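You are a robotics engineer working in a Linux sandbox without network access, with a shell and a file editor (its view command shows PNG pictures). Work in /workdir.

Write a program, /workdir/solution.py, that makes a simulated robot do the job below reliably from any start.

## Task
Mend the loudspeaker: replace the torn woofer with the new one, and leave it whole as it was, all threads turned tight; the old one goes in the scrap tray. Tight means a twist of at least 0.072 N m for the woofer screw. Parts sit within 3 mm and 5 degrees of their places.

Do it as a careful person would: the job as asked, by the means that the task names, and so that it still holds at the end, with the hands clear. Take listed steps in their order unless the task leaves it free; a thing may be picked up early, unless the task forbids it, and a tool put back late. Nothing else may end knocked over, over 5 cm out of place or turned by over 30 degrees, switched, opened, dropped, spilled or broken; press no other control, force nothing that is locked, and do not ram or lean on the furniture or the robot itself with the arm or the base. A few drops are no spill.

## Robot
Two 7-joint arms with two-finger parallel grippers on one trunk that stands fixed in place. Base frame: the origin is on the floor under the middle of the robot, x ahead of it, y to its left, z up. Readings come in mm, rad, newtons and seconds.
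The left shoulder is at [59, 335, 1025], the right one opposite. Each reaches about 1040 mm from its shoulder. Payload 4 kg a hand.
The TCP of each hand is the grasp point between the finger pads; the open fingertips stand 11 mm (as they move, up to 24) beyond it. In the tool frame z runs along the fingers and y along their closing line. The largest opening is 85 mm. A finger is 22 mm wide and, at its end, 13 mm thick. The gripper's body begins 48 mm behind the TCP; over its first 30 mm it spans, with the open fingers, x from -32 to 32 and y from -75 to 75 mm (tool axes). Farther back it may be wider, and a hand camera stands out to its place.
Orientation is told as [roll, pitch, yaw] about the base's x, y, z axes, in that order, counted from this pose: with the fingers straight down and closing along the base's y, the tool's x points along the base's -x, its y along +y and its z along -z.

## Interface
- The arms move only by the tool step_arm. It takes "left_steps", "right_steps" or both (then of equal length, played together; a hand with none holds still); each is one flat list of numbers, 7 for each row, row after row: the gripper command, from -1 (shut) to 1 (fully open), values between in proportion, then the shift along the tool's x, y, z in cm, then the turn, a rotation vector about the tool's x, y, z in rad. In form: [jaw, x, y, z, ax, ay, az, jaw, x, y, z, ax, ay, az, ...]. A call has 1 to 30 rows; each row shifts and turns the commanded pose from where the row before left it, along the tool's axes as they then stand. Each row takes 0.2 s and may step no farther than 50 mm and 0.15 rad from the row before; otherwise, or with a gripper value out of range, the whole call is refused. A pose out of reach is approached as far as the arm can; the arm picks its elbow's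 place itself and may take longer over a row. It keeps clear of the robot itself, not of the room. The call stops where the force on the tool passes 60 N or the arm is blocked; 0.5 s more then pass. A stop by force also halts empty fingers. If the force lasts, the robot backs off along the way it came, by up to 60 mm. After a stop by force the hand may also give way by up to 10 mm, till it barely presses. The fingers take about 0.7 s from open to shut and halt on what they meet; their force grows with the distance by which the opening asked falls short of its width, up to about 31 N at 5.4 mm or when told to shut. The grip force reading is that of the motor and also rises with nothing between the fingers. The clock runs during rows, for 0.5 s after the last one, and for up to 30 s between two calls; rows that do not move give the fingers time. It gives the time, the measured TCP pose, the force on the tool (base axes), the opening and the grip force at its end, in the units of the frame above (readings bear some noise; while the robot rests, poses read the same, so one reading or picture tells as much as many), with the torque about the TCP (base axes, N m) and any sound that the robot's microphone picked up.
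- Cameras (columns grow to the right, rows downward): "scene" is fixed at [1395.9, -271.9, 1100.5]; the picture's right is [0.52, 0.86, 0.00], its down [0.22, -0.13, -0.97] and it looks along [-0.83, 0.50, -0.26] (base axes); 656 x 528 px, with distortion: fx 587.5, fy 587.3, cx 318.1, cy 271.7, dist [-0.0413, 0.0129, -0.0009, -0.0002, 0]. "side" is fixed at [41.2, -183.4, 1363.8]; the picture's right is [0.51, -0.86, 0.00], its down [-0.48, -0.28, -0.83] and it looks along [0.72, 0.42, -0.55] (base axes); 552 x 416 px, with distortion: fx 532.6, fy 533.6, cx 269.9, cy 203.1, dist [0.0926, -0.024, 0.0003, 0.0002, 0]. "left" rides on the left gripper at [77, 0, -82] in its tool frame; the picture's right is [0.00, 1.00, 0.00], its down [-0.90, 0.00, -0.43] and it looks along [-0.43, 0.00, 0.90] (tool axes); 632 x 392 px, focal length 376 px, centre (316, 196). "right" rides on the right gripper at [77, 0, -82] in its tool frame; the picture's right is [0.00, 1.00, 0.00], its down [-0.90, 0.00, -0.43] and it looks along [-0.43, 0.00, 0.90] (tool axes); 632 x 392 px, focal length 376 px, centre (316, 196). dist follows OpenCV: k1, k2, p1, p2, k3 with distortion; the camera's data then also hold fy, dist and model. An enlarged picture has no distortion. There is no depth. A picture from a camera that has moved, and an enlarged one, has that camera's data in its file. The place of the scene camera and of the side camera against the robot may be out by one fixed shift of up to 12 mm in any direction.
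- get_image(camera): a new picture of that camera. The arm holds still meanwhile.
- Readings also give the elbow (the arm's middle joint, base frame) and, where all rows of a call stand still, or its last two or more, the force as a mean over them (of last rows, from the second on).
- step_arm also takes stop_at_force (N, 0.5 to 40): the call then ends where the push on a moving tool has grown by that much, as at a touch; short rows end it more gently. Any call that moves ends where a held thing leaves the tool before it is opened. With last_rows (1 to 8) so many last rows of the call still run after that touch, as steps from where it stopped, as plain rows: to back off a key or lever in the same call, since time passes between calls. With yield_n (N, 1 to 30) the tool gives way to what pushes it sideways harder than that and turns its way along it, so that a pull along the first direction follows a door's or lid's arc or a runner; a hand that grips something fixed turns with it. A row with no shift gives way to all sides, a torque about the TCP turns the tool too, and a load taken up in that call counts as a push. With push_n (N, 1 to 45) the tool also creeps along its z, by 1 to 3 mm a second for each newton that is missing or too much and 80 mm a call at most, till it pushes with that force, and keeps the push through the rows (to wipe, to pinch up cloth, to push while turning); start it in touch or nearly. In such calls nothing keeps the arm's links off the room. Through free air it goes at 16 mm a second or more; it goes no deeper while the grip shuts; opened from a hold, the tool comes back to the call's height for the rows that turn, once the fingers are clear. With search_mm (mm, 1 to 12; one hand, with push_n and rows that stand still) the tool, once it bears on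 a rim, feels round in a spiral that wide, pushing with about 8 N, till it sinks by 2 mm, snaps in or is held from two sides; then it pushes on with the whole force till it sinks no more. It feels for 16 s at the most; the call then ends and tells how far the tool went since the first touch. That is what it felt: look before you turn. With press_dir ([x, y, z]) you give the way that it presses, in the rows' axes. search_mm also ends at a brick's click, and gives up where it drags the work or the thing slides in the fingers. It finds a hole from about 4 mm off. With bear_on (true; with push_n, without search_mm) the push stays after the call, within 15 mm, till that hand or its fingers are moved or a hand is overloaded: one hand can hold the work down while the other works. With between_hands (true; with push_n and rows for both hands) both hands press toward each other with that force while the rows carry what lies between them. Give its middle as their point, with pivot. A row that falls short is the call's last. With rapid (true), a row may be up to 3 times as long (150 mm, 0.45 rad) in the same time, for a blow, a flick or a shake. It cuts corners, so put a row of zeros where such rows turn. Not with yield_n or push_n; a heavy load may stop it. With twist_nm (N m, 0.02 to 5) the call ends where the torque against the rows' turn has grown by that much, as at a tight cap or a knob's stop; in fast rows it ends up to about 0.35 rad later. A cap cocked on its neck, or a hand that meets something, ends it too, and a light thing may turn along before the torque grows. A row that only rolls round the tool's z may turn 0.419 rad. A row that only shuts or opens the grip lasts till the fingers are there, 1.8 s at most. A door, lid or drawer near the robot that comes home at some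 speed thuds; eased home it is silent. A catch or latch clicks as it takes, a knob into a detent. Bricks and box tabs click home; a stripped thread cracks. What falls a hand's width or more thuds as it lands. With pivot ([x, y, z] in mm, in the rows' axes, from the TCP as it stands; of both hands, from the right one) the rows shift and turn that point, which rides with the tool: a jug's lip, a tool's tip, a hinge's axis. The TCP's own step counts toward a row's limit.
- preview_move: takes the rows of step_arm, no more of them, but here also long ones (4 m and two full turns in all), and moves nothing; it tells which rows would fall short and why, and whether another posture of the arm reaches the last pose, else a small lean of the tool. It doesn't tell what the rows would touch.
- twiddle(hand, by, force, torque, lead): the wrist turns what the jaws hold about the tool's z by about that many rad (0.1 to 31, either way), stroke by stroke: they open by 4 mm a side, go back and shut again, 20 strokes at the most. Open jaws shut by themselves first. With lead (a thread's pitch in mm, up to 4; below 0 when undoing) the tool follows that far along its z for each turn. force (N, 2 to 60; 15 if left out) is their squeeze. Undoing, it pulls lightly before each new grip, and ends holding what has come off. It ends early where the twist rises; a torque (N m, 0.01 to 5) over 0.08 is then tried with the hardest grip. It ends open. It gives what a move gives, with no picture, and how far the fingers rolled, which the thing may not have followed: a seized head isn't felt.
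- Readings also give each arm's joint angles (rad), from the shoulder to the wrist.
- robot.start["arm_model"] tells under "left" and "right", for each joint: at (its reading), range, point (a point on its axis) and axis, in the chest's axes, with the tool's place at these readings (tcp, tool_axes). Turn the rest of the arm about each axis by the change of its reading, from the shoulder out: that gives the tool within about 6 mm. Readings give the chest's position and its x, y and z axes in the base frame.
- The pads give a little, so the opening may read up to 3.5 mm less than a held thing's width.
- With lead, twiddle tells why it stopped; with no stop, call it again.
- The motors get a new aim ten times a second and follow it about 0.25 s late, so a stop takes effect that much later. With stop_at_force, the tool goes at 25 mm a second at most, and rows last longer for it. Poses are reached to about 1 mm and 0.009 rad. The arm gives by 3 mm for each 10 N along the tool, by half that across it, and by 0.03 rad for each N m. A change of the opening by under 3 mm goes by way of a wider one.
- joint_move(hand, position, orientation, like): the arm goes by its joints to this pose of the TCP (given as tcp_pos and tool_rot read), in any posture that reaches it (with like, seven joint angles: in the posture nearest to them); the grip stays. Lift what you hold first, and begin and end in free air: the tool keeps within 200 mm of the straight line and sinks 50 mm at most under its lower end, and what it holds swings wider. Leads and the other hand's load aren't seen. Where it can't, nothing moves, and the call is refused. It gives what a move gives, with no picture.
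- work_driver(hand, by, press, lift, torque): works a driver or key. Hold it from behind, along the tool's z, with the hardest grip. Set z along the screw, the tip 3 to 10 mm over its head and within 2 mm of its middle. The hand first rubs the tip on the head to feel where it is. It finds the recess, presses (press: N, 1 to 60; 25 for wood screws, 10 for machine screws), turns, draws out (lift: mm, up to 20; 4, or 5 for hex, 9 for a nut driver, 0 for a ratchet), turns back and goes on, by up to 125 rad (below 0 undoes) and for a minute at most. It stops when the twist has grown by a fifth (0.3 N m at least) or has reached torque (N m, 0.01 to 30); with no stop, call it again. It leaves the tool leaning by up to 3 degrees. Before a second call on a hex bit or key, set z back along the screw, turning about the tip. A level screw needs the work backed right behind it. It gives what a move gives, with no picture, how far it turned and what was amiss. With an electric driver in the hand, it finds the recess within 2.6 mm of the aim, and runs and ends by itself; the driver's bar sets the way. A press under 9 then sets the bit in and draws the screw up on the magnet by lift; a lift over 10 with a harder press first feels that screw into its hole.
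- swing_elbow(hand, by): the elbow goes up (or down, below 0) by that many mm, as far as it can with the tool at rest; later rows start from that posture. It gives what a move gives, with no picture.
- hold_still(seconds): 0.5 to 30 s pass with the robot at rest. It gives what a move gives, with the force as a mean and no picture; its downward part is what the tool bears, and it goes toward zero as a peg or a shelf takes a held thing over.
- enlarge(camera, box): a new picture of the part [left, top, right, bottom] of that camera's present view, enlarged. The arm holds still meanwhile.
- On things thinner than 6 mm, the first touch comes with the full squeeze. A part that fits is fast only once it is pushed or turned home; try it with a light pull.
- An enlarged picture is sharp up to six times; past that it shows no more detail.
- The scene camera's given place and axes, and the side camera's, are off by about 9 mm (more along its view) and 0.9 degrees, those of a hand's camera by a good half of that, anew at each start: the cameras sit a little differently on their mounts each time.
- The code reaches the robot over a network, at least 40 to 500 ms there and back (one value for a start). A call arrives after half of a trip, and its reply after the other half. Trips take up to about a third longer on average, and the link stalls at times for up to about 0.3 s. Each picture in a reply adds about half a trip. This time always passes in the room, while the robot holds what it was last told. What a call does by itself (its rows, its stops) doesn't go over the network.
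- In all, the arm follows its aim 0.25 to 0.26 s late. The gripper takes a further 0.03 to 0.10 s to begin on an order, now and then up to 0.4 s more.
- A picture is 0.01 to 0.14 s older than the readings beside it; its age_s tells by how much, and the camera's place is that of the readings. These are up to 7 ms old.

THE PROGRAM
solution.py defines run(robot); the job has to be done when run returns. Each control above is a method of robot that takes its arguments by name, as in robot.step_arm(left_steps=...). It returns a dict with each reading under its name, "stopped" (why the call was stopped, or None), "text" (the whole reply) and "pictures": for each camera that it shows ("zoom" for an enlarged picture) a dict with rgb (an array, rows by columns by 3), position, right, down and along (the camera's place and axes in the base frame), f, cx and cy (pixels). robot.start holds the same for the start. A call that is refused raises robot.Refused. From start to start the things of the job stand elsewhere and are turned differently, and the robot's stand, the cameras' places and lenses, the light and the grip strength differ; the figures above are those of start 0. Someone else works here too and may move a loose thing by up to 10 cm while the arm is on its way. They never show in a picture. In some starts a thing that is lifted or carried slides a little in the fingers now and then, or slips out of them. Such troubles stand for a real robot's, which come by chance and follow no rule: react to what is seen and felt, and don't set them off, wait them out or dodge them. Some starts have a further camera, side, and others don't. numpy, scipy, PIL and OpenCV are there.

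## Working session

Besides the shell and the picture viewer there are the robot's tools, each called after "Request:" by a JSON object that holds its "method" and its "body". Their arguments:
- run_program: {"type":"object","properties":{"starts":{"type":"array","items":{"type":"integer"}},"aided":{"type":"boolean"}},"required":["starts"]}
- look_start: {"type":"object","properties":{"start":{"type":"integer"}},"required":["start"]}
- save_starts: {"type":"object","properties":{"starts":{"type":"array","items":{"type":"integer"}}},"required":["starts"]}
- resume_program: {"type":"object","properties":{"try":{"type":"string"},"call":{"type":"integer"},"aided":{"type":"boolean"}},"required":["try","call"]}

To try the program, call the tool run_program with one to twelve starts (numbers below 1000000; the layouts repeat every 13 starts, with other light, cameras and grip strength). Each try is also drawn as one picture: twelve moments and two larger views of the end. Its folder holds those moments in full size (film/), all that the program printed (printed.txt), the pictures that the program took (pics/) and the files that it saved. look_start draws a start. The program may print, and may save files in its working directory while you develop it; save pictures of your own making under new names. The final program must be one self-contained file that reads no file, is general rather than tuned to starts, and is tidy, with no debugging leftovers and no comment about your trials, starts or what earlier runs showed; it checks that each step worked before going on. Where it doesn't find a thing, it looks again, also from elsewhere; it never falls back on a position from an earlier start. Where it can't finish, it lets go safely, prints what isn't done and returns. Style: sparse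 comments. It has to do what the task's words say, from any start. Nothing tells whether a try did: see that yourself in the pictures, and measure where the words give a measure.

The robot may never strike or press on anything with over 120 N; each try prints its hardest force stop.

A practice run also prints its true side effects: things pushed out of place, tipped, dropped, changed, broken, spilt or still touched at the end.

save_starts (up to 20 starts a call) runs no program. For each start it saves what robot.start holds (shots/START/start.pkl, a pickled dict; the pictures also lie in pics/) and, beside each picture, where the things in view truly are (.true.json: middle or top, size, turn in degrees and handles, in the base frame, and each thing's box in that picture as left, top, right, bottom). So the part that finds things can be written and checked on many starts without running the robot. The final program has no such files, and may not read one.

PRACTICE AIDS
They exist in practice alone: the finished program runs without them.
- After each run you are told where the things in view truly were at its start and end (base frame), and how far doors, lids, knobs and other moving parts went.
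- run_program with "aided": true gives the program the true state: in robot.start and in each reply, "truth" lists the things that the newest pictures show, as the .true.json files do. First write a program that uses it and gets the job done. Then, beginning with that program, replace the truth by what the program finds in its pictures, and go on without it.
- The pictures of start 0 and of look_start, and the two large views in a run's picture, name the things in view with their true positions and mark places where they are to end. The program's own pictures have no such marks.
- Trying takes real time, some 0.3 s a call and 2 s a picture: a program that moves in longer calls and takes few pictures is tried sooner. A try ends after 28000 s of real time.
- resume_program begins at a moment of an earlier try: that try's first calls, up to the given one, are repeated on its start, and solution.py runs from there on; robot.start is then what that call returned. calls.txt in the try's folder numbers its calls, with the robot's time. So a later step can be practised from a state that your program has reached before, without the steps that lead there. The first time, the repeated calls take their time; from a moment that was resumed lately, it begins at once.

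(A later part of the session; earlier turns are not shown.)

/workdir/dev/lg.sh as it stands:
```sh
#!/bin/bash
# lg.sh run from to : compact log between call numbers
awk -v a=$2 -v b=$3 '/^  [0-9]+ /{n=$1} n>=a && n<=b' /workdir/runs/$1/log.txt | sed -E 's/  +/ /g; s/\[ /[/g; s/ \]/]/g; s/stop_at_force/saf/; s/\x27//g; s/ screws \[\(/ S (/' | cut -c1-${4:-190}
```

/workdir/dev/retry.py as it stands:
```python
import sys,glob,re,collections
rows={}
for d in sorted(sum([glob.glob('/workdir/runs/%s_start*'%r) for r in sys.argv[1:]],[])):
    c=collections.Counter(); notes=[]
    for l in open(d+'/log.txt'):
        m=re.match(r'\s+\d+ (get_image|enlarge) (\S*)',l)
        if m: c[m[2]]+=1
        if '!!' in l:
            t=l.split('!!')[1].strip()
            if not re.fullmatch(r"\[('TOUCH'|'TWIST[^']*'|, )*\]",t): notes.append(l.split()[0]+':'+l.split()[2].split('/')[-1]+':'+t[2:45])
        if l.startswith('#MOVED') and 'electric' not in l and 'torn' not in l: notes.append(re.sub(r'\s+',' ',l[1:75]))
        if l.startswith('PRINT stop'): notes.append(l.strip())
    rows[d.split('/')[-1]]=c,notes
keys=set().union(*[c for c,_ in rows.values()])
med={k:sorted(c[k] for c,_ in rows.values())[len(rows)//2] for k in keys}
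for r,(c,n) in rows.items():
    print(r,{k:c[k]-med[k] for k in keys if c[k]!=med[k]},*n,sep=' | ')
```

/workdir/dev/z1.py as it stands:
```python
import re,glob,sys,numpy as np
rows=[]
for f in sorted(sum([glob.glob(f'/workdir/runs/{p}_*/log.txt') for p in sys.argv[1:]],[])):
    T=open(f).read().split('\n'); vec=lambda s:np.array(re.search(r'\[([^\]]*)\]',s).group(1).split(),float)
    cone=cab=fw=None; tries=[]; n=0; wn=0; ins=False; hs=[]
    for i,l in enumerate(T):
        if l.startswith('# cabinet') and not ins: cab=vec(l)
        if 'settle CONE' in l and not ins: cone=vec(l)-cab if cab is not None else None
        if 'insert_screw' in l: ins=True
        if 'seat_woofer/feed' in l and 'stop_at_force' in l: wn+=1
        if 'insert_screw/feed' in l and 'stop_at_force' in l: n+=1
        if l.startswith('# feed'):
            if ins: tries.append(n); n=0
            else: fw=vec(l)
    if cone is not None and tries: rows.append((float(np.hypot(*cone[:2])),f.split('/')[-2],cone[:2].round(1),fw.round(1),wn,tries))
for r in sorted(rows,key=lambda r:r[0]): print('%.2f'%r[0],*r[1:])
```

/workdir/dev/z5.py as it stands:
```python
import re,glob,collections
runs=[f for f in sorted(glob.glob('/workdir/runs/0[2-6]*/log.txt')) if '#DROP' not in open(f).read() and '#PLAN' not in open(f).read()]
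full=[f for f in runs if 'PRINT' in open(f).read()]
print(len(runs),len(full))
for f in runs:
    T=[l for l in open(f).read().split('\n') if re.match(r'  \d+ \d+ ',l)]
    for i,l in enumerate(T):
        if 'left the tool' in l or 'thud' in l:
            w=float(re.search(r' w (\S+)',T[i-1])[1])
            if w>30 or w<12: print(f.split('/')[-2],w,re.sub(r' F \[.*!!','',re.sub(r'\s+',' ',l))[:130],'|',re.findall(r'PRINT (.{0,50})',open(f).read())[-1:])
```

Request:
{"method": "run_program", "body": {"starts": [193,194,195,196,197,198,199,200,216,217,218,219]}}

```text
start 193: the program ran to its end; ended at 737 s after 467 calls; force stops 0; side effects: none; picture: runs/062_start193/film.png
truly, at the start (base frame, mm): spare loudspeaker middle [646.0, 46.0, 806.0], turned 6.0 degrees; new woofer middle [379.0, -31.0, 773.0], turned 40.0 degrees; woofer screw middle [615.0, -36.0, 867.0], turned 6.0 degrees; woofer screw middle [607.0, 41.0, 867.0], turned 6.0 degrees; woofer screw middle [693.0, -28.0, 867.0], turned 6.0 degrees; woofer screw middle [685.0, 49.0, 867.0], turned 6.0 degrees; torn woofer middle [650.0, 6.0, 853.0], turned 6.0 degrees; scrap tray top [835.0, 25.0, 744.0], turned 0.0 degrees; electric cross screwdriver middle [350.0, 110.0, 899.0], turned 25.0 degrees; cross screwdriver middle [426.0, 144.0, 841.0], turned 25.0 degrees; way bar (green end pushed in: it drives in; red: o middle [348.0, 114.0, 848.0], slid to -5.0 (shut -5.0, open 5.0); electric cross screwdriver shaft middle [351.0, 109.0, 795.0], turned to -0.0 degrees (shut 0.0, open 360.0); tool block middle [389.0, 127.0, 775.0], turned 25.0 degrees
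truly, at the end (base frame, mm): spare loudspeaker middle [645.0, 46.0, 806.0], turned 5.0 degrees; new woofer middle [649.0, 6.0, 853.0], turned 6.0 degrees; woofer screw middle [614.0, -36.0, 867.0], turned -63.0 degrees; woofer screw middle [606.0, 41.0, 867.0], turned 50.0 degrees; woofer screw middle [691.0, -29.0, 867.0], turned 153.0 degrees; woofer screw middle [684.0, 49.0, 867.0], turned 16.0 degrees; torn woofer middle [821.0, 33.0, 777.0], turned 14.0 degrees; scrap tray top [835.0, 25.0, 744.0], turned 0.0 degrees; electric cross screwdriver middle [353.0, 110.0, 899.0], turned 26.0 degrees; way bar (green end pushed in: it drives in; red: o middle [350.0, 115.0, 848.0], slid to -5.0 (shut -5.0, open 5.0); cross screwdriver middle [428.0, 145.0, 841.0], turned 25.0 degrees; electric cross screwdriver shaft middle [351.0, 110.0, 795.0], turned to 7202.0 degrees (shut 0.0, open 360.0); tool block middle [390.0, 127.0, 775.0], turned 25.0 degrees
truly, parts that move: way bar (green end pushed in: it drives in; red: o slides from -5 (shut) to 5 (open) mm: -5 at the start, -5 to 5 on the way, -5 at the end; electric cross screwdriver shaft turns from 0 (shut) to 360 (open) degrees: -0 at the start, -0 to 16416.6 on the way, 7202 at the end
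done: the new woofer is in, its screws are tight and the torn one is in the scrap tray

start 194: the program ran to its end; ended at 653 s after 390 calls; force stops 0; side effects: none; picture: runs/062_start194/film.png
truly, at the start (base frame, mm): spare loudspeaker middle [646.0, 226.0, 806.0], turned -5.0 degrees; new woofer middle [409.0, 104.0, 773.0], turned -173.0 degrees; woofer screw middle [600.0, 150.0, 867.0], turned -5.0 degrees; woofer screw middle [607.0, 228.0, 867.0], turned -5.0 degrees; woofer screw middle [677.0, 143.0, 867.0], turned -5.0 degrees; woofer screw middle [684.0, 221.0, 867.0], turned -5.0 degrees; torn woofer middle [642.0, 186.0, 853.0], turned -5.0 degrees; scrap tray top [835.0, 125.0, 744.0], turned 0.0 degrees; electric cross screwdriver middle [353.0, 263.0, 899.0], turned 15.0 degrees; cross screwdriver middle [434.0, 284.0, 841.0], turned 15.0 degrees; way bar (green end pushed in: it drives in; red: o middle [352.0, 268.0, 848.0], slid to -5.0 (shut -5.0, open 5.0); electric cross screwdriver shaft middle [353.0, 262.0, 795.0], turned to -0.0 degrees (shut 0.0, open 360.0); tool block middle [394.0, 273.0, 775.0], turned 15.0 degrees
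truly, at the end (base frame, mm): spare loudspeaker middle [645.0, 225.0, 806.0], turned -6.0 degrees; new woofer middle [640.0, 186.0, 853.0], turned 174.0 degrees; woofer screw middle [676.0, 143.0, 867.0], turned -15.0 degrees; woofer screw middle [683.0, 220.0, 867.0], turned -19.0 degrees; torn woofer middle [818.0, 129.0, 777.0], turned -5.0 degrees; scrap tray top [835.0, 125.0, 744.0], turned 0.0 degrees; electric cross screwdriver middle [354.0, 266.0, 899.0], turned 16.0 degrees; way bar (green end pushed in: it drives in; red: o middle [352.0, 269.0, 848.0], slid to -5.0 (shut -5.0, open 5.0); cross screwdriver middle [434.0, 285.0, 841.0], turned 15.0 degrees; electric cross screwdriver shaft middle [353.0, 263.0, 795.0], turned to 6911.9 degrees (shut 0.0, open 360.0); tool block middle [394.0, 274.0, 775.0], turned 15.0 degrees
truly, parts that move: way bar (green end pushed in: it drives in; red: o slides from -5 (shut) to 5 (open) mm: -5 at the start, -5 to 5 on the way, -5 at the end; electric cross screwdriver shaft turns from 0 (shut) to 360 (open) degrees: -0 at the start, -0 to 15938 on the way, 6911.9 at the end
done: the new woofer is in, its screws are tight and the torn one is in the scrap tray

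start 195: the program ran to its end; ended at 704 s after 425 calls; force stops 0; side effects: none; picture: runs/062_start195/film.png
truly, at the start (base frame, mm): spare loudspeaker middle [666.0, 184.0, 806.0], turned 2.0 degrees; new woofer middle [462.0, 99.0, 773.0], turned -99.0 degrees; woofer screw middle [630.0, 104.0, 867.0], turned 2.0 degrees; woofer screw middle [627.0, 182.0, 867.0], turned 2.0 degrees; woofer screw middle [708.0, 106.0, 867.0], turned 2.0 degrees; woofer screw middle [705.0, 184.0, 867.0], turned 2.0 degrees; torn woofer middle [667.0, 144.0, 853.0], turned 2.0 degrees; scrap tray top [885.0, 125.0, 744.0], turned 0.0 degrees; electric cross screwdriver middle [426.0, 289.0, 899.0], turned -8.0 degrees; way bar (green end pushed in: it drives in; red: o middle [427.0, 293.0, 848.0], slid to -5.0 (shut -5.0, open 5.0); cross screwdriver middle [509.0, 276.0, 841.0], turned -8.0 degrees; electric cross screwdriver shaft middle [426.0, 288.0, 795.0], turned to -0.0 degrees (shut 0.0, open 360.0); tool block middle [468.0, 282.0, 775.0], turned -8.0 degrees
truly, at the end (base frame, mm): spare loudspeaker middle [665.0, 184.0, 806.0], turned 2.0 degrees; new woofer middle [666.0, 143.0, 853.0], turned -88.0 degrees; woofer screw middle [628.0, 104.0, 867.0], turned -42.0 degrees; woofer screw middle [626.0, 182.0, 867.0], turned 118.0 degrees; woofer screw middle [706.0, 106.0, 867.0], turned -76.0 degrees; woofer screw middle [704.0, 184.0, 867.0], turned 28.0 degrees; torn woofer middle [868.0, 129.0, 777.0], turned 4.0 degrees; scrap tray top [885.0, 125.0, 744.0], turned 0.0 degrees; electric cross screwdriver middle [426.0, 289.0, 899.0], turned -8.0 degrees; way bar (green end pushed in: it drives in; red: o middle [427.0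, 293.0, 848.0], slid to -5.0 (shut -5.0, open 5.0); cross screwdriver middle [509.0, 276.0, 841.0], turned -8.0 degrees; electric cross screwdriver shaft middle [426.0, 288.0, 795.0], turned to 7340.4 degrees (shut 0.0, open 360.0); tool block middle [468.0, 282.0, 775.0], turned -8.0 degrees
truly, parts that move: way bar (green end pushed in: it drives in; red: o slides from -5 (shut) to 5 (open) mm: -5 at the start, -5 to 5 on the way, -5 at the end; electric cross screwdriver shaft turns from 0 (shut) to 360 (open) degrees: -0 at the start, -0 to 16648.8 on the way, 7340.4 at the end
done: the new woofer is in, its screws are tight and the torn one is in the scrap tray

start 196: the program ran to its end; ended at 642 s after 386 calls; force stops 0; side effects: none; picture: runs/062_start196/film.png
truly, at the start (base frame, mm): spare loudspeaker middle [634.0, 93.0, 806.0], turned 2.0 degrees; new woofer middle [437.0, -4.0, 773.0], turned 90.0 degrees; woofer screw middle [597.0, 13.0, 867.0], turned 2.0 degrees; woofer screw middle [595.0, 91.0, 867.0], turned 2.0 degrees; woofer screw middle [675.0, 15.0, 867.0], turned 2.0 degrees; woofer screw middle [673.0, 93.0, 867.0], turned 2.0 degrees; torn woofer middle [635.0, 53.0, 853.0], turned 2.0 degrees; scrap tray top [835.0, 25.0, 744.0], turned 0.0 degrees; electric cross screwdriver middle [362.0, 232.0, 899.0], turned 5.0 degrees; cross screwdriver middle [445.0, 238.0, 841.0], turned 5.0 degrees; way bar (green end pushed in: it drives in; red: o middle [361.0, 237.0, 848.0], slid to -5.0 (shut -5.0, open 5.0); electric cross screwdriver shaft middle [362.0, 231.0, 795.0], turned to -0.0 degrees (shut 0.0, open 360.0); tool block middle [404.0, 235.0, 775.0], turned 5.0 degrees
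truly, at the end (base frame, mm): spare loudspeaker middle [634.0, 93.0, 806.0], turned 1.0 degrees; new woofer middle [634.0, 53.0, 853.0], turned 91.0 degrees; woofer screw middle [596.0, 13.0, 867.0], turned 16.0 degrees; woofer screw middle [595.0, 91.0, 867.0], turned 91.0 degrees; woofer screw middle [674.0, 15.0, 867.0], turned -38.0 degrees; woofer screw middle [673.0, 93.0, 867.0], turned -33.0 degrees; torn woofer middle [819.0, 31.0, 777.0], turned 5.0 degrees; scrap tray top [835.0, 25.0, 744.0], turned 0.0 degrees; electric cross screwdriver middle [363.0, 230.0, 899.0], turned 6.0 degrees; way bar (green end pushed in: it drives in; red: o middle [362.0, 236.0, 849.0], slid to -5.0 (shut -5.0, open 5.0); cross screwdriver middle [445.0, 238.0, 841.0], turned 5.0 degrees; electric cross screwdriver shaft middle [363.0, 231.0, 795.0], turned to 7128.7 degrees (shut 0.0, open 360.0); tool block middle [404.0, 235.0, 775.0], turned 5.0 degrees
truly, parts that move: way bar (green end pushed in: it drives in; red: o slides from -5 (shut) to 5 (open) mm: -5 at the start, -5 to 5 on the way, -5 at the end; electric cross screwdriver shaft turns from 0 (shut) to 360 (open) degrees: -0 at the start, -0 to 16263 on the way, 7128.7 at the end
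done: the new woofer is in, its screws are tight and the torn one is in the scrap tray

start 197: the program ran to its end; ended at 806 s after 420 calls; force stops 0; side effects: none; picture: runs/062_start197/film.png
truly, at the start (base frame, mm): spare loudspeaker middle [627.0, 62.0, 806.0], turned 3.0 degrees; new woofer middle [450.0, 13.0, 773.0], turned 150.0 degrees; woofer screw middle [593.0, -19.0, 867.0], turned 3.0 degrees; woofer screw middle [589.0, 58.0, 867.0], turned 3.0 degrees; woofer screw middle [671.0, -15.0, 867.0], turned 3.0 degrees; woofer screw middle [666.0, 63.0, 867.0], turned 3.0 degrees; torn woofer middle [630.0, 22.0, 853.0], turned 3.0 degrees; scrap tray top [835.0, 25.0, 744.0], turned 0.0 degrees; electric cross screwdriver middle [353.0, 166.0, 899.0], turned 34.0 degrees; cross screwdriver middle [423.0, 211.0, 841.0], turned 34.0 degrees; way bar (green end pushed in: it drives in; red: o middle [350.0, 169.0, 848.0], slid to -5.0 (shut -5.0, open 5.0); electric cross screwdriver shaft middle [353.0, 165.0, 795.0], turned to -0.0 degrees (shut 0.0, open 360.0); tool block middle [388.0, 188.0, 775.0], turned 34.0 degrees
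truly, at the end (base frame, mm): spare loudspeaker middle [627.0, 61.0, 806.0], turned 3.0 degrees; new woofer middle [629.0, 21.0, 853.0], turned -177.0 degrees; woofer screw middle [592.0, -19.0, 867.0], turned -78.0 degrees; woofer screw middle [588.0, 58.0, 867.0], turned -61.0 degrees; woofer screw middle [670.0, -15.0, 867.0], turned -15.0 degrees; woofer screw middle [666.0, 62.0, 867.0], turned 26.0 degrees; torn woofer middle [819.0, 30.0, 777.0], turned 12.0 degrees; scrap tray top [835.0, 25.0, 744.0], turned 0.0 degrees; electric cross screwdriver middle [353.0, 165.0, 899.0], turned 34.0 degrees; way bar (green end pushed in: it drives in; red: o middle [350.0, 169.0, 848.0], slid to -5.0 (shut -5.0, open 5.0); cross screwdriver middle [422.0, 212.0, 841.0], turned 34.0 degrees; electric cross screwdriver shaft middle [353.0, 165.0, 795.0], turned to 8206.5 degrees (shut 0.0, open 360.0); tool block middle [389.0, 188.0, 775.0], turned 34.0 degrees
truly, parts that move: way bar (green end pushed in: it drives in; red: o slides from -5 (shut) to 5 (open) mm: -5 at the start, -5 to 5 on the way, -5 at the end; electric cross screwdriver shaft turns from 0 (shut) to 360 (open) degrees: -0 at the start, -0.2 to 17544.1 on the way, 8206.5 at the end
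done: the new woofer is in, its screws are tight and the torn one is in the scrap tray

start 198: the program ran to its end; ended at 705 s after 418 calls; force stops 0; side effects: none; picture: runs/062_start198/film.png
truly, at the start (base frame, mm): spare loudspeaker middle [682.0, 142.0, 806.0], turned 0.0 degrees; new woofer middle [503.0, 65.0, 773.0], turned -152.0 degrees; woofer screw middle [643.0, 63.0, 867.0], turned 0.0 degrees; woofer screw middle [643.0, 141.0, 867.0], turned 0.0 degrees; woofer screw middle [721.0, 63.0, 867.0], turned 0.0 degrees; woofer screw middle [721.0, 141.0, 867.0], turned 0.0 degrees; torn woofer middle [682.0, 102.0, 853.0], turned 0.0 degrees; scrap tray top [885.0, 75.0, 744.0], turned 0.0 degrees; electric cross screwdriver middle [439.0, 231.0, 899.0], turned 22.0 degrees; way bar (green end pushed in: it drives in; red: o middle [438.0, 236.0, 848.0], slid to -5.0 (shut -5.0, open 5.0); cross screwdriver middle [517.0, 261.0, 841.0], turned 22.0 degrees; electric cross screwdriver shaft middle [439.0, 231.0, 795.0], turned to -0.0 degrees (shut 0.0, open 360.0); tool block middle [479.0, 246.0, 775.0], turned 22.0 degrees
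truly, at the end (base frame, mm): spare loudspeaker middle [682.0, 142.0, 806.0], turned 0.0 degrees; new woofer middle [681.0, 102.0, 853.0], turned 179.0 degrees; woofer screw middle [642.0, 63.0, 867.0], turned -96.0 degrees; woofer screw middle [643.0, 141.0, 867.0], turned 171.0 degrees; woofer screw middle [720.0, 63.0, 867.0], turned -66.0 degrees; woofer screw middle [721.0, 141.0, 867.0], turned 140.0 degrees; torn woofer middle [869.0, 79.0, 777.0], turned 2.0 degrees; scrap tray top [885.0, 75.0, 744.0], turned 0.0 degrees; electric cross screwdriver middle [441.0, 230.0, 899.0], turned 23.0 degrees; way bar (green end pushed in: it drives in; red: o middle [438.0, 235.0, 849.0], slid to -5.0 (shut -5.0, open 5.0); cross screwdriver middle [516.0, 262.0, 841.0], turned 22.0 degrees; electric cross screwdriver shaft middle [439.0, 230.0, 795.0], turned to 7281.1 degrees (shut 0.0, open 360.0); tool block middle [478.0, 246.0, 775.0], turned 22.0 degrees
truly, parts that move: way bar (green end pushed in: it drives in; red: o slides from -5 (shut) to 5 (open) mm: -5 at the start, -5 to 5 on the way, -5 at the end; electric cross screwdriver shaft turns from 0 (shut) to 360 (open) degrees: -0 at the start, -0.1 to 16369.4 on the way, 7281.1 at the end
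done: the new woofer is in, its screws are tight and the torn one is in the scrap tray

start 199: the program ran to its end; ended at 701 s after 422 calls; force stops 0; side effects: none; picture: runs/062_start199/film.png
truly, at the start (base frame, mm): spare loudspeaker middle [633.0, 41.0, 806.0], turned -10.0 degrees; new woofer middle [409.0, -37.0, 773.0], turned -136.0 degrees; woofer screw middle [581.0, -30.0, 867.0], turned -10.0 degrees; woofer screw middle [594.0, 47.0, 867.0], turned -10.0 degrees; woofer screw middle [658.0, -43.0, 867.0], turned -10.0 degrees; woofer screw middle [671.0, 34.0, 867.0], turned -10.0 degrees; torn woofer middle [626.0, 2.0, 853.0], turned -10.0 degrees; scrap tray top [835.0, -25.0, 744.0], turned 0.0 degrees; electric cross screwdriver middle [380.0, 166.0, 899.0], turned -2.0 degrees; cross screwdriver middle [463.0, 161.0, 841.0], turned -2.0 degrees; way bar (green end pushed in: it drives in; red: o middle [380.0, 170.0, 848.0], slid to -5.0 (shut -5.0, open 5.0); electric cross screwdriver shaft middle [380.0, 165.0, 795.0], turned to -0.0 degrees (shut 0.0, open 360.0); tool block middle [422.0, 163.0, 775.0], turned -2.0 degrees
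truly, at the end (base frame, mm): spare loudspeaker middle [632.0, 41.0, 806.0], turned -10.0 degrees; new woofer middle [624.0, 1.0, 853.0], turned -100.0 degrees; woofer screw middle [579.0, -30.0, 867.0], turned 118.0 degrees; woofer screw middle [656.0, -44.0, 867.0], turned 93.0 degrees; woofer screw middle [670.0, 33.0, 867.0], turned -88.0 degrees; torn woofer middle [818.0, -17.0, 777.0], turned -8.0 degrees; scrap tray top [835.0, -25.0, 744.0], turned 0.0 degrees; electric cross screwdriver middle [378.0, 164.0, 899.0], turned -1.0 degrees; way bar (green end pushed in: it drives in; red: o middle [378.0, 169.0, 848.0], slid to -5.0 (shut -5.0, open 5.0); cross screwdriver middle [462.0, 162.0, 841.0], turned -2.0 degrees; electric cross screwdriver shaft middle [378.0, 164.0, 795.0], turned to 5172.0 degrees (shut 0.0, open 360.0); tool block middle [421.0, 162.0, 775.0], turned -2.0 degrees
truly, parts that move: way bar (green end pushed in: it drives in; red: o slides from -5 (shut) to 5 (open) mm: -5 at the start, -5 to 5 on the way, -5 at the end; electric cross screwdriver shaft turns from 0 (shut) to 360 (open) degrees: -0 at the start, -0.2 to 16401.1 on the way, 5172 at the end
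done: the new woofer is in, its screws are tight and the torn one is in the scrap tray

start 200: the program ran to its end; ended at 670 s after 432 calls; force stops 0; side effects: none; picture: runs/062_start200/film.png
truly, at the start (base frame, mm): spare loudspeaker middle [567.0, -24.0, 806.0], turned -2.0 degrees; new woofer middle [325.0, -67.0, 773.0], turned -56.0 degrees; woofer screw middle [526.0, -102.0, 867.0], turned -2.0 degrees; woofer screw middle [528.0, -24.0, 867.0], turned -2.0 degrees; woofer screw middle [604.0, -105.0, 867.0], turned -2.0 degrees; woofer screw middle [606.0, -27.0, 867.0], turned -2.0 degrees; torn woofer middle [566.0, -64.0, 853.0], turned -2.0 degrees; scrap tray top [785.0, -75.0, 744.0], turned 0.0 degrees; electric cross screwdriver middle [302.0, 128.0, 899.0], turned -22.0 degrees; cross screwdriver middle [379.0, 96.0, 841.0], turned -22.0 degrees; way bar (green end pushed in: it drives in; red: o middle [304.0, 133.0, 848.0], slid to -5.0 (shut -5.0, open 5.0); electric cross screwdriver shaft middle [302.0, 128.0, 795.0], turned to -0.0 degrees (shut 0.0, open 360.0); tool block middle [341.0, 112.0, 775.0], turned -22.0 degrees; leaflet middle [692.0, 236.0, 873.0], turned -7.0 degrees
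truly, at the end (base frame, mm): spare loudspeaker middle [566.0, -25.0, 806.0], turned -2.0 degrees; new woofer middle [565.0, -65.0, 853.0], turned -92.0 degrees; woofer screw middle [524.0, -102.0, 867.0], turned -109.0 degrees; woofer screw middle [527.0, -24.0, 867.0], turned 169.0 degrees; woofer screw middle [602.0, -105.0, 867.0], turned -117.0 degrees; woofer screw middle [605.0, -27.0, 867.0], turned -40.0 degrees; torn woofer middle [771.0, -67.0, 777.0], turned 7.0 degrees; scrap tray top [785.0, -75.0, 744.0], turned 0.0 degrees; electric cross screwdriver middle [303.0, 129.0, 899.0], turned -23.0 degrees; way bar (green end pushed in: it drives in; red: o middle [304.0, 133.0, 848.0], slid to -5.0 (shut -5.0, open 5.0); cross screwdriver middle [380.0, 98.0, 841.0], turned -23.0 degrees; electric cross screwdriver shaft middle [302.0, 129.0, 795.0], turned to 6926.1 degrees (shut 0.0, open 360.0); tool block middle [341.0, 112.0, 775.0], turned -23.0 degrees
truly, parts that move: way bar (green end pushed in: it drives in; red: o slides from -5 (shut) to 5 (open) mm: -5 at the start, -5 to 5 on the way, -5 at the end; electric cross screwdriver shaft turns from 0 (shut) to 360 (open) degrees: -0 at the start, -0.4 to 16180.9 on the way, 6926.1 at the end
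done: the new woofer is in, its screws are tight and the torn one is in the scrap tray

start 216: the program ran to its end; ended at 682 s after 396 calls; force stops 0; side effects: none; picture: runs/062_start216/film.png
truly, at the start (base frame, mm): spare loudspeaker middle [634.0, 77.0, 806.0], turned -10.0 degrees; new woofer middle [408.0, 4.0, 773.0], turned 174.0 degrees; woofer screw middle [583.0, 5.0, 867.0], turned -10.0 degrees; woofer screw middle [596.0, 82.0, 867.0], turned -10.0 degrees; woofer screw middle [660.0, -8.0, 867.0], turned -10.0 degrees; woofer screw middle [673.0, 69.0, 867.0], turned -10.0 degrees; torn woofer middle [628.0, 37.0, 853.0], turned -10.0 degrees; scrap tray top [835.0, 25.0, 744.0], turned 0.0 degrees; electric cross screwdriver middle [376.0, 206.0, 899.0], turned 26.0 degrees; cross screwdriver middle [451.0, 242.0, 841.0], turned 26.0 degrees; way bar (green end pushed in: it drives in; red: o middle [374.0, 210.0, 848.0], slid to -5.0 (shut -5.0, open 5.0); electric cross screwdriver shaft middle [376.0, 205.0, 795.0], turned to -0.0 degrees (shut 0.0, open 360.0); tool block middle [414.0, 224.0, 775.0], turned 26.0 degrees; leaflet middle [759.0, 353.0, 873.0], turned -8.0 degrees
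truly, at the end (base frame, mm): spare loudspeaker middle [634.0, 77.0, 806.0], turned -10.0 degrees; new woofer middle [627.0, 37.0, 853.0], turned 170.0 degrees; woofer screw middle [582.0, 6.0, 867.0], turned 140.0 degrees; woofer screw middle [595.0, 82.0, 867.0], turned 45.0 degrees; woofer screw middle [658.0, -8.0, 867.0], turned -102.0 degrees; woofer screw middle [672.0, 69.0, 867.0], turned -65.0 degrees; torn woofer middle [818.0, 29.0, 777.0], turned -4.0 degrees; scrap tray top [835.0, 25.0, 744.0], turned 0.0 degrees; electric cross screwdriver middle [375.0, 210.0, 899.0], turned 27.0 degrees; way bar (green end pushed in: it drives in; red: o middle [373.0, 213.0, 848.0], slid to -5.0 (shut -5.0, open 5.0); cross screwdriver middle [451.0, 242.0, 841.0], turned 25.0 degrees; electric cross screwdriver shaft middle [375.0, 208.0, 795.0], turned to 4249.7 degrees (shut 0.0, open 360.0); tool block middle [414.0, 225.0, 775.0], turned 25.0 degrees
truly, parts that move: way bar (green end pushed in: it drives in; red: o slides from -5 (shut) to 5 (open) mm: -5 at the start, -5 to 5 on the way, -5 at the end; electric cross screwdriver shaft turns from 0 (shut) to 360 (open) degrees: -0 at the start, -0 to 15573 on the way, 4249.7 at the end
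done: the new woofer is in, its screws are tight and the torn one is in the scrap tray

start 217: the program ran to its end; ended at 670 s after 424 calls; force stops 0; side effects: none; picture: runs/062_start217/film.png
truly, at the start (base frame, mm): spare loudspeaker middle [640.0, 227.0, 806.0], turned -5.0 degrees; new woofer middle [401.0, 87.0, 773.0], turned 69.0 degrees; woofer screw middle [594.0, 151.0, 867.0], turned -5.0 degrees; woofer screw middle [601.0, 229.0, 867.0], turned -5.0 degrees; woofer screw middle [672.0, 144.0, 867.0], turned -5.0 degrees; woofer screw middle [679.0, 222.0, 867.0], turned -5.0 degrees; torn woofer middle [637.0, 187.0, 853.0], turned -5.0 degrees; scrap tray top [835.0, 125.0, 744.0], turned 0.0 degrees; electric cross screwdriver middle [346.0, 206.0, 899.0], turned -1.0 degrees; cross screwdriver middle [429.0, 204.0, 841.0], turned -1.0 degrees; way bar (green end pushed in: it drives in; red: o middle [345.0, 211.0, 848.0], slid to -5.0 (shut -5.0, open 5.0); tool block middle [388.0, 204.0, 775.0], turned -1.0 degrees; leaflet middle [672.0, 508.0, 873.0], turned 11.0 degrees
truly, at the end (base frame, mm): spare loudspeaker middle [639.0, 227.0, 806.0], turned -5.0 degrees; new woofer middle [635.0, 187.0, 853.0], turned 85.0 degrees; woofer screw middle [593.0, 152.0, 867.0], turned -91.0 degrees; woofer screw middle [601.0, 230.0, 867.0], turned -96.0 degrees; woofer screw middle [671.0, 145.0, 867.0], turned 47.0 degrees; woofer screw middle [678.0, 222.0, 867.0], turned -92.0 degrees; torn woofer middle [818.0, 129.0, 777.0], turned -6.0 degrees; scrap tray top [835.0, 125.0, 744.0], turned 0.0 degrees; electric cross screwdriver middle [345.0, 208.0, 899.0], turned -1.0 degrees; way bar (green end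 pushed in: it drives in; red: o middle [345.0, 212.0, 848.0], slid to -5.0 (shut -5.0, open 5.0); cross screwdriver middle [428.0, 204.0, 841.0], turned -1.0 degrees; electric cross screwdriver shaft middle [345.0, 206.0, 795.0], turned to 7009.4 degrees (shut 0.0, open 360.0); tool block middle [387.0, 205.0, 775.0], turned -1.0 degrees
truly, parts that move: way bar (green end pushed in: it drives in; red: o slides from -5 (shut) to 5 (open) mm: -5 at the start, -5 to 5 on the way, -5 at the end; electric cross screwdriver shaft turns from 0 (shut) to 360 (open) degrees: -0 at the start, -0 to 16082.8 on the way, 7009.4 at the end
done: the new woofer is in, its screws are tight and the torn one is in the scrap tray

start 218: the program ran to its end; ended at 598 s after 369 calls; force stops 0; side effects: none; picture: runs/062_start218/film.png
truly, at the start (base frame, mm): spare loudspeaker middle [634.0, 25.0, 806.0], turned 10.0 degrees; new woofer middle [376.0, -28.0, 773.0], turned -70.0 degrees; woofer screw middle [610.0, -60.0, 867.0], turned 10.0 degrees; woofer screw middle [596.0, 17.0, 867.0], turned 10.0 degrees; woofer screw middle [687.0, -46.0, 867.0], turned 10.0 degrees; woofer screw middle [673.0, 31.0, 867.0], turned 10.0 degrees; torn woofer middle [641.0, -15.0, 853.0], turned 10.0 degrees; scrap tray top [835.0, -25.0, 744.0], turned 0.0 degrees; electric cross screwdriver middle [379.0, 178.0, 899.0], turned -16.0 degrees; cross screwdriver middle [459.0, 154.0, 841.0], turned -16.0 degrees; way bar (green end pushed in: it drives in; red: o middle [380.0, 183.0, 848.0], slid to -5.0 (shut -5.0, open 5.0); electric cross screwdriver shaft middle [379.0, 178.0, 795.0], turned to -0.0 degrees (shut 0.0, open 360.0); tool block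 middle [419.0, 166.0, 775.0], turned -16.0 degrees; leaflet middle [760.0, 357.0, 873.0], turned -4.0 degrees
truly, at the end (base frame, mm): spare loudspeaker middle [634.0, 24.0, 806.0], turned 10.0 degrees; new woofer middle [642.0, -16.0, 853.0], turned -80.0 degrees; woofer screw middle [609.0, -61.0, 867.0], turned -78.0 degrees; woofer screw middle [596.0, 16.0, 867.0], turned -63.0 degrees; woofer screw middle [686.0, -47.0, 867.0], turned 31.0 degrees; woofer screw middle [673.0, 30.0, 867.0], turned -106.0 degrees; torn woofer middle [819.0, -18.0, 777.0], turned 17.0 degrees; scrap tray top [835.0, -25.0, 744.0], turned 0.0 degrees; electric cross screwdriver middle [381.0, 180.0, 899.0], turned -16.0 degrees; way bar (green end pushed in: it drives in; red: o middle [382.0, 184.0, 848.0], slid to -5.0 (shut -5.0, open 5.0); cross screwdriver middle [459.0, 155.0, 841.0], turned -16.0 degrees; electric cross screwdriver shaft middle [379.0, 179.0, 795.0], turned to 6691.0 degrees (shut 0.0, open 360.0); tool block middle [419.0, 167.0, 775.0], turned -16.0 degrees
truly, parts that move: way bar (green end pushed in: it drives in; red: o slides from -5 (shut) to 5 (open) mm: -5 at the start, -5 to 5 on the way, -5 at the end; electric cross screwdriver shaft turns from 0 (shut) to 360 (open) degrees: -0 at the start, -0 to 15996.8 on the way, 6691 at the end
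done: the new woofer is in, its screws are tight and the torn one is in the scrap tray

start 219: the program ran to its end; ended at 696 s after 417 calls; force stops 0; side effects: none; picture: runs/062_start219/film.png
truly, at the start (base frame, mm): spare loudspeaker middle [646.0, 46.0, 806.0], turned 6.0 degrees; new woofer middle [379.0, -31.0, 773.0], turned 40.0 degrees; woofer screw middle [615.0, -36.0, 867.0], turned 6.0 degrees; woofer screw middle [607.0, 41.0, 867.0], turned 6.0 degrees; woofer screw middle [693.0, -28.0, 867.0], turned 6.0 degrees; woofer screw middle [685.0, 49.0, 867.0], turned 6.0 degrees; torn woofer middle [650.0, 6.0, 853.0], turned 6.0 degrees; scrap tray top [835.0, 25.0, 744.0], turned 0.0 degrees; cross screwdriver middle [426.0, 144.0, 841.0], turned 25.0 degrees; electric cross screwdriver middle [350.0, 110.0, 899.0], turned 25.0 degrees; way bar (green end pushed in: it drives in; red: o middle [348.0, 114.0, 848.0], slid to -5.0 (shut -5.0, open 5.0); tool block middle [389.0, 127.0, 775.0], turned 25.0 degrees; electric cross screwdriver shaft middle [351.0, 109.0, 795.0], turned to -0.0 degrees (shut 0.0, open 360.0); leaflet middle [728.0, 390.0, 873.0], turned -17.0 degrees
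truly, at the end (base frame, mm): spare loudspeaker middle [645.0, 46.0, 806.0], turned 6.0 degrees; new woofer middle [650.0, 6.0, 853.0], turned 6.0 degrees; woofer screw middle [614.0, -37.0, 867.0], turned 151.0 degrees; woofer screw middle [606.0, 41.0, 867.0], turned 28.0 degrees; woofer screw middle [692.0, -29.0, 867.0], turned 109.0 degrees; woofer screw middle [684.0, 49.0, 867.0], turned -36.0 degrees; torn woofer middle [818.0, 30.0, 777.0], turned 14.0 degrees; scrap tray top [835.0, 25.0, 744.0], turned 0.0 degrees; electric cross screwdriver middle [353.0, 111.0, 899.0], turned 25.0 degrees; way bar (green end pushed in: it drives in; red: o middle [349.0, 115.0, 848.0], slid to -5.0 (shut -5.0, open 5.0); cross screwdriver middle [426.0, 144.0, 841.0], turned 25.0 degrees; electric cross screwdriver shaft middle [350.0, 109.0, 795.0], turned to 6547.4 degrees (shut 0.0, open 360.0); tool block middle [389.0, 127.0, 775.0], turned 25.0 degrees
truly, parts that move: way bar (green end pushed in: it drives in; red: o slides from -5 (shut) to 5 (open) mm: -5 at the start, -5 to 5 on the way, -5 at the end; electric cross screwdriver shaft turns from 0 (shut) to 360 (open) degrees: -0 at the start, -0.1 to 15725.4 on the way, 6547.4 at the end
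done: the new woofer is in, its screws are tight and the torn one is in the scrap tray
```

```bash
cd /workdir; python dev/retry.py 062 2>&1 | sed -E "s/\| [0-9]+:set_way:heard: click'\]//g" | cut -c1-260; python dev/z1.py 062 | cut -c1-100; cat > dev/tw.sh <<'E'
#!/bin/bash
for d in /workdir/runs/$1_*; do echo -n "${d##*/}: "; grep -E "tighten l" $d/log.txt | sed -E 's/.*TWIST stopped in row ([0-9]+).*/T\1/; s/^ .*/-/' | tr '\n' ' '; echo; done
E
chmod +x dev/tw.sh; dev/tw.sh 062
```

```text
062_start193 | {'fit_new_woofer/seat_woofer': 1} | 89:dock_driver:the left tool went since the first touch: [  | 446:dock_driver:the left tool went since the first touch: [ 
062_start194 | {'fit_new_woofer/find_cabinet': 1, 'fit_new_woofer/lift_woofer': 1, 'fit_new_woofer/find_woofer/scan': 1} | 199:carry:heard: thud', 'stopped in row 10 (left hand  
062_start195 | {'fit_new_woofer/find_cabinet': 1, 'fit_new_woofer/lift_woofer': 1, 'fit_new_woofer/find_woofer/scan': 1} | 202:lift_woofer:stopped in row 6 (left hand): the held thin  | 405:dock_driver:the left tool went since the first touch: [ 
062_start196 | {}  
062_start197 | {'undo/seat_bit': 1}  
062_start198 | {}  
062_start199 | {}  | 401:dock_driver:the left tool went since the first touch: [ 
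062_start200 | {'fit_new_woofer/lift_woofer': 1, 'tighten/seat_bit': 2, 'undo/seat_bit': 1}  
062_start216 | {}  | 375:dock_driver:the left tool went since the first touch: [ 
062_start217 | {'fit_new_woofer/seat_woofer': 1}  
062_start218 | {}  
062_start219 | {}  
0.11 062_start196 [-0.1 -0.1] [ 0.5  0.3 -0.4] 1 [1, 1, 1, 2]
0.14 062_start193 [0.1 0. ] [ 0.2  0.4 -0.5] 9 [1, 3, 1, 1]
0.17 062_start197 [-0.2  0.1] [0.6 0.2 0.5] 5 [1, 1, 1, 1]
0.21 062_start195 [-0.1 -0.2] [ 0.1 -0.6 -0. ] 1 [1, 4, 4, 1]
0.23 062_start200 [ 0.2 -0.2] [-0.1  0.8 -0.1] 5 [1, 1, 1, 1]
0.32 062_start198 [0.1 0.3] [ 0.3  0.4 -0.3] 3 [3, 1, 1, 1]
0.35 062_start216 [-0.   0.4] [ 0.6  0.1 -0.1] 1 [1, 1, 1, 1]
0.43 062_start217 [-0.4  0.2] [ 0.8 -0.2 -0. ] 6 [2, 2, 1, 1]
0.60 062_start218 [0.6 0. ] [ 1.1 -0.   0.4] 1 [1, 1, 1, 1]
0.63 062_start219 [0.6 0.3] [ 0.1 -0.4 -0.8] 1 [5, 1, 2, 1]
0.64 062_start199 [-0.6  0.1] [-0.4 -0.4 -0.6] 1 [4, 4, 2, 1]
0.84 062_start194 [-0.6  0.6] [-0.2  0.1  0.1] 2 [1, 1, 1, 1]
062_start193: - T22 T5 - T23 T4 - T27 T4 - T25 T5 
062_start194: - T24 T5 - T25 T4 - T28 T4 - T27 T5 
062_start195: - T30 T4 - T22 T4 - T24 T4 - T25 T4 
062_start196: - T26 T5 - T26 T4 - T25 T4 - T25 T4 
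062_start197: - T24 T5 - T25 T4 - T24 T4 - T23 T4 
062_start198: - T23 T5 - T27 T4 - T23 T4 - T26 T4 
062_start199: - T30 T5 - T28 T5 - T22 - T5 - T24 T4 
062_start200: - T23 T5 - T25 T5 - T28 - T5 - T26 T5 
062_start216: - T25 T5 - T25 T4 - T26 T4 - T24 T4 
062_start217: - T23 T5 - T24 T4 - T27 T5 - T24 T5 
062_start218: - T27 T4 - T23 T4 - T27 T4 - T28 T10 
062_start219: - T26 T4 - T24 T4 - T28 T4 - T27 T4 
```

View /workdir/runs/062_start194/film.png

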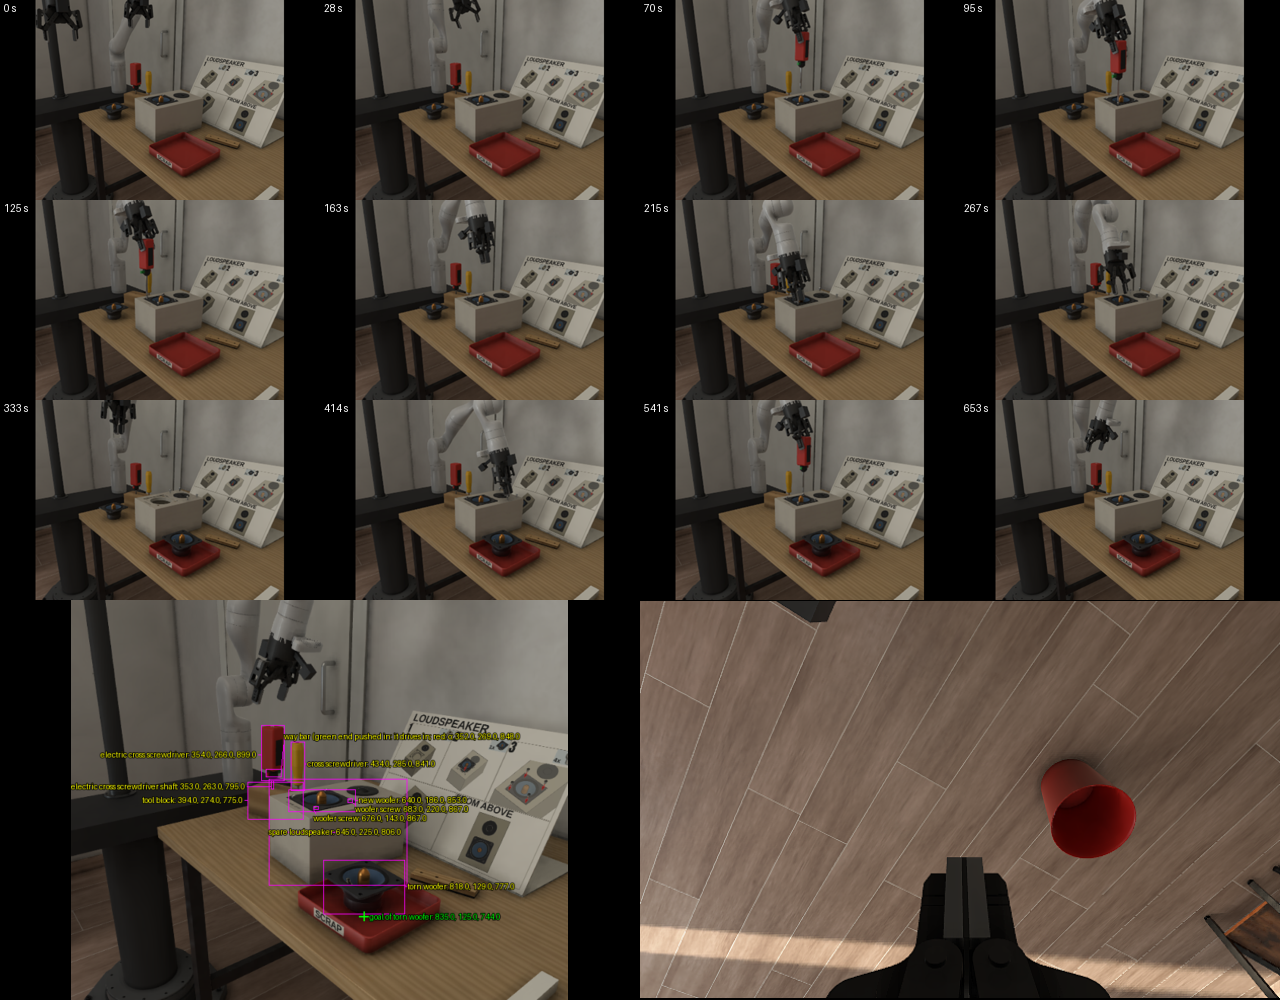

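```bash
cd /workdir && dev/lg.sh 062_start194 188 222 230 | sed -E 's/fit_new_woofer\///; s/ j [0-9. -]+//' | grep -vE "put miss|get_image|# search|settle" | head -50; echo; dev/lg.sh 062_start195 196 210 230 | sed -E 's/fit_new_woofer\///; s/ j [0-9. -]+//' | grep -vE "put miss|get_image|# search|settle" | head -30
```

```text
 188 308 lift_woofer l 30 [402.7 104. 915.1] F [-0.4 -0.3 0.3] Tz 0.0 w 34.5
 189 309 lift_woofer l 3 [402. 103.5 848.7] F [1. 0.5 0.5] Tz 0.02 w 34.5
 191 310 lift_woofer l 2 [402.1 104.3 835.7] F [0.1 -0.8 0.8] Tz 0.01 w 34.5
 192 312 lift_woofer l 6 {saf: 4} [404.2 103.7 816.4] F [-0.7 0.2 0.2] Tz 0.02 w 34.5
 193 313 lift_woofer l 2 [404.3 103.5 813.8] F [1. 0.3 0.6] Tz 0.01 w 34.5
 194 314 lift_woofer l 2 [404.4 103.5 813.9] F [0.6 1.2 0.9] Tz -0.03 w 34.5
 195 315 lift_woofer l 2 [403.2 103.7 813.9] F [-0.3 -0.2 -0.4] Tz -0.05 w 34.5
 196 317 lift_woofer l 4 [403.2 103.8 814.] F [-0.3 0.9 0.3] Tz -0.01 w 19.7
 197 318 lift_woofer l 5 {saf: 14} [404.1 103.5 826.1] F [0. 0.3 -4.4] Tz 0.01 w 19.7
 198 320 lift_woofer l 6 [403.5 103.6 875.8] F [0. -0.4 -3.9] Tz -0.02 w 19.7
 199 322 seat_woofer/carry l 16 [474.3 129.8 977.9] F [0.6 0.6 -0.7] Tz 0.0 w 0.1!! [heard: thud, stopped in row 10 (left hand): the held thing left the tool; the commanded pose is now the measured one
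 200 324 set_down l 4 [473.3 128. 978.1] F [0.6 -0.2 -0.5] Tz 0.02 w 15.1
 201 325 set_down l 3 [472.7 128.3 998.1] F [0.8 -1.5 -0.1] Tz -0.01 w 15.1
 202 327 find_cabinet l 7 [588.3 234.4 1021.5] F [0.5 -0.1 0.7] Tz -0.02 w 15.1
# cabinet [641.71 185.31 869.65] 354.93 sup 0.66
 204 333 find_woofer/scan l 27 [446.7 126.7 1132.9] F [0.4 0.4 0.3] Tz 0.02 w 15.1
 206 343 lift_woofer l 30 [402.6 103.1 848.4] F [0.6 1. 0.1] Tz 0.02 w 34.1
 207 344 lift_woofer l 1 [402.5 103.2 848.3] F [0.3 -0.8 0.4] Tz -0.04 w 34.1
 209 345 lift_woofer l 2 [401.2 103.6 836.3] F [0.1 -0.1 -0.6] Tz 0.02 w 34.1
 210 347 lift_woofer l 6 {saf: 4} [401.5 103.2 814.9] F [-0.6 0.7 -0.4] Tz -0.02 w 34.1
 211 348 lift_woofer l 2 [401.6 103.3 813.] F [-0.5 -0.4 -0.8] Tz 0.01 w 34.1
 212 350 lift_woofer l 4 [401.8 103.4 813.2] F [0. 0.7 1.] Tz 0.05 w 19.6
 213 351 lift_woofer l 5 {saf: 14} [401.8 103.6 824.7] F [-0.1 0. -4.4] Tz -0.02 w 19.6
 214 353 lift_woofer l 6 [401.7 103.2 874.8] F [-0.7 0.3 -4.3] Tz -0.02 w 19.6
 215 357 seat_woofer/carry l 16 [637.2 187.2 976.5] F [-0.7 -0.3 -4.6] Tz 0.02 w 19.6
# free WOOFER [642.88 184.15 953.59] sup 0.64
# woofer [0.08 0.32 23.62] moved [0.65 0.32 0.41] tilt [-0.2 -0.34]
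 217 359 seat_woofer l 3 [636.4 188.1 949.1] F [-1.1 0.1 -3.2] Tz 0.0 w 19.6
 218 362 seat_woofer l 13 {saf: 3} [636.1 188.3 904.4] F [0.5 0.3 -4.3] Tz -0.01 w 19.6
 219 363 seat_woofer/feed l 2 [635.8 188.9 898.4] F [0.5 -0.3 -5.1] Tz 0.01 w 19.6
 220 364 seat_woofer/feed l 2 [635.9 188.8 898.5] F [0.4 0.6 -4.3] Tz 0.0 w 19.6
 221 365 seat_woofer/feed l 2 [636.8 187.9 898.] F [-0.5 0.1 -4.7] Tz -0.03 w 19.6
 222 366 seat_woofer/feed l 2 [636.9 187.9 898.1] F [1.3 -0.1 -3.1] Tz -0.01 w 19.6

 196 318 lift_woofer l 6 {saf: 4} [459.4 100.8 814.6] F [-0.4 0.4 0.6] Tz -0.01 w 33.2
 197 319 lift_woofer l 2 [458.9 101.9 812.4] F [-0.2 -0.5 0.4] Tz -0.01 w 33.2
 198 320 lift_woofer l 2 [458.2 101.3 813.8] F [-0.5 -0.2 -0.2] Tz -0.01 w 33.2
 199 321 lift_woofer l 2 [457.4 102.3 813.7] F [0. 0.1 -0.5] Tz -0.02 w 33.2
 200 323 lift_woofer l 4 [457.3 102. 813.9] F [-1.3 -0.8 0.7] Tz -0.02 w 19.8
 201 325 lift_woofer l 5 {saf: 14} [458.5 102.3 825.9] F [0.3 -0.2 -4.2] Tz 0.0 w 19.8
 202 327 lift_woofer l 6 [458.7 102.1 875.9] F [-0.1 -0.4 0.] Tz 0.01 w 0.2!! [stopped in row 6 (left hand): the held thing left the tool; the commanded pose is now the measured one]
 203 328 set_down l 4 [458.7 102.1 876.] F [0.3 -0.3 0.3] Tz -0.01 w 14.7
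 204 330 set_down l 3 [458.5 101.4 896.1] F [0.5 -1. 0.] Tz -0.02 w 14.7
 205 332 find_cabinet l 9 [610.8 198.9 1020.6] F [-0.3 0. 0.1] Tz -0.01 w 14.7
# cabinet [667.4 143.97 869.94] 1.94 sup 0.86
 207 338 find_woofer/scan l 27 [431. 100.2 1132.] F [-0.4 -0.5 0.5] Tz -0.01 w 14.7
 209 347 lift_woofer l 30 [455.9 102.4 847.8] F [0.5 -0.5 -0.2] Tz 0.0 w 33.8
```

```bash
cd /workdir && python dev/z5.py | cut -c1-220
```

```text
197 186
025_start29 0.0  200 372 fit_new_woofer/carry l 15 [487.8 6.9 877.1] ['stopped in row 1 (left hand): the held thing left the tool; the commanded p | ['not done: the hand lost what it held']
026_start47 42.0  315 511 set_way l 16 [ 340.9 0.5 1087.6] ['heard: thud', 'stopped in row 16 (left hand): the held thing left the tool; the comman | ['not done: the hand lost what it held']
026_start54 8.4  264 400 insert_screw/pick_screw l 5 {'stop_at_force': 6} [665.5 -15.2 910.9] ['stopped in row 5 (left hand): the held thing left  | ['not done: the hand lost what it held']
026_start58 42.0  309 596 take_driver l 16 [ 343.9 18.2 1087.9] ['heard: thud, thud, thud, thud', 'stopped in row 16 (left hand): the held thing le | ['not done: the hand lost what it held']
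030_start0 8.8  201 517 tighten l 12 {'twist_nm': 0.11} [707.4 105.9 898.7] ['stopped in row 6 (left hand): the held thing left the tool; the com | ['not done: the hand lost what it held']
030_start68 8.7  186 500 tighten l 12 {'twist_nm': 0.11} [720.2 62.8 898.9] ['stopped in row 9 (left hand): the held thing left the tool; the comm | ['not done: the hand lost what it held']
030_start71 8.7  168 458 tighten l 12 {'twist_nm': 0.11} [676.9 -0.5 898.7] ['stopped in row 10 (left hand): the held thing left the tool; the com | ['not done: the hand lost what it held']
030_start75 8.8  240 708 tighten r 12 {'twist_nm': 0.11} [684.4 -48.1 898.8] ['stopped in row 2 (right hand): the held thing left the tool; the co | ['not done: the hand lost what it held']
034_start103 9.2  115 221 park_screw/carry_screw/find_cabinet l 12 [ 624.3 216.9 1029.9] ['heard: thud, thud', 'stopped in row 12 (left hand): the  | ['stopped: the screw slipped out of the hand. Not do']
042_start202 46.7  92 194 let_go/set_down l 4 [365.2 126. 939. ] ['heard: thud, click'] | ['stopped the driver is not in the hand as it should']
049_start143 42.1  355 658 dock_driver l 30 [ 480.2 152.8 1105.5] ['heard: thud', 'stopped in row 25 (left hand): the held thing left the tool; the  | ['stopped: the electric driver is nowhere to be seen']
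057_start162 10.5  207 332 fit_new_woofer/lift_woofer l 6 [435.6 23.7 833.7] ['stopped in row 3 (left hand): the held thing left the tool; the comma | ['done: the new woofer is in, its screws are tight a']
059_start172 8.9  188 286 scrap_old_woofer/lift_woofer l 6 [670.9 104.1 914.7] ['stopped in row 3 (left hand): the held thing left the tool; the co | ['done: the new woofer is in, its screws are tight a']
```

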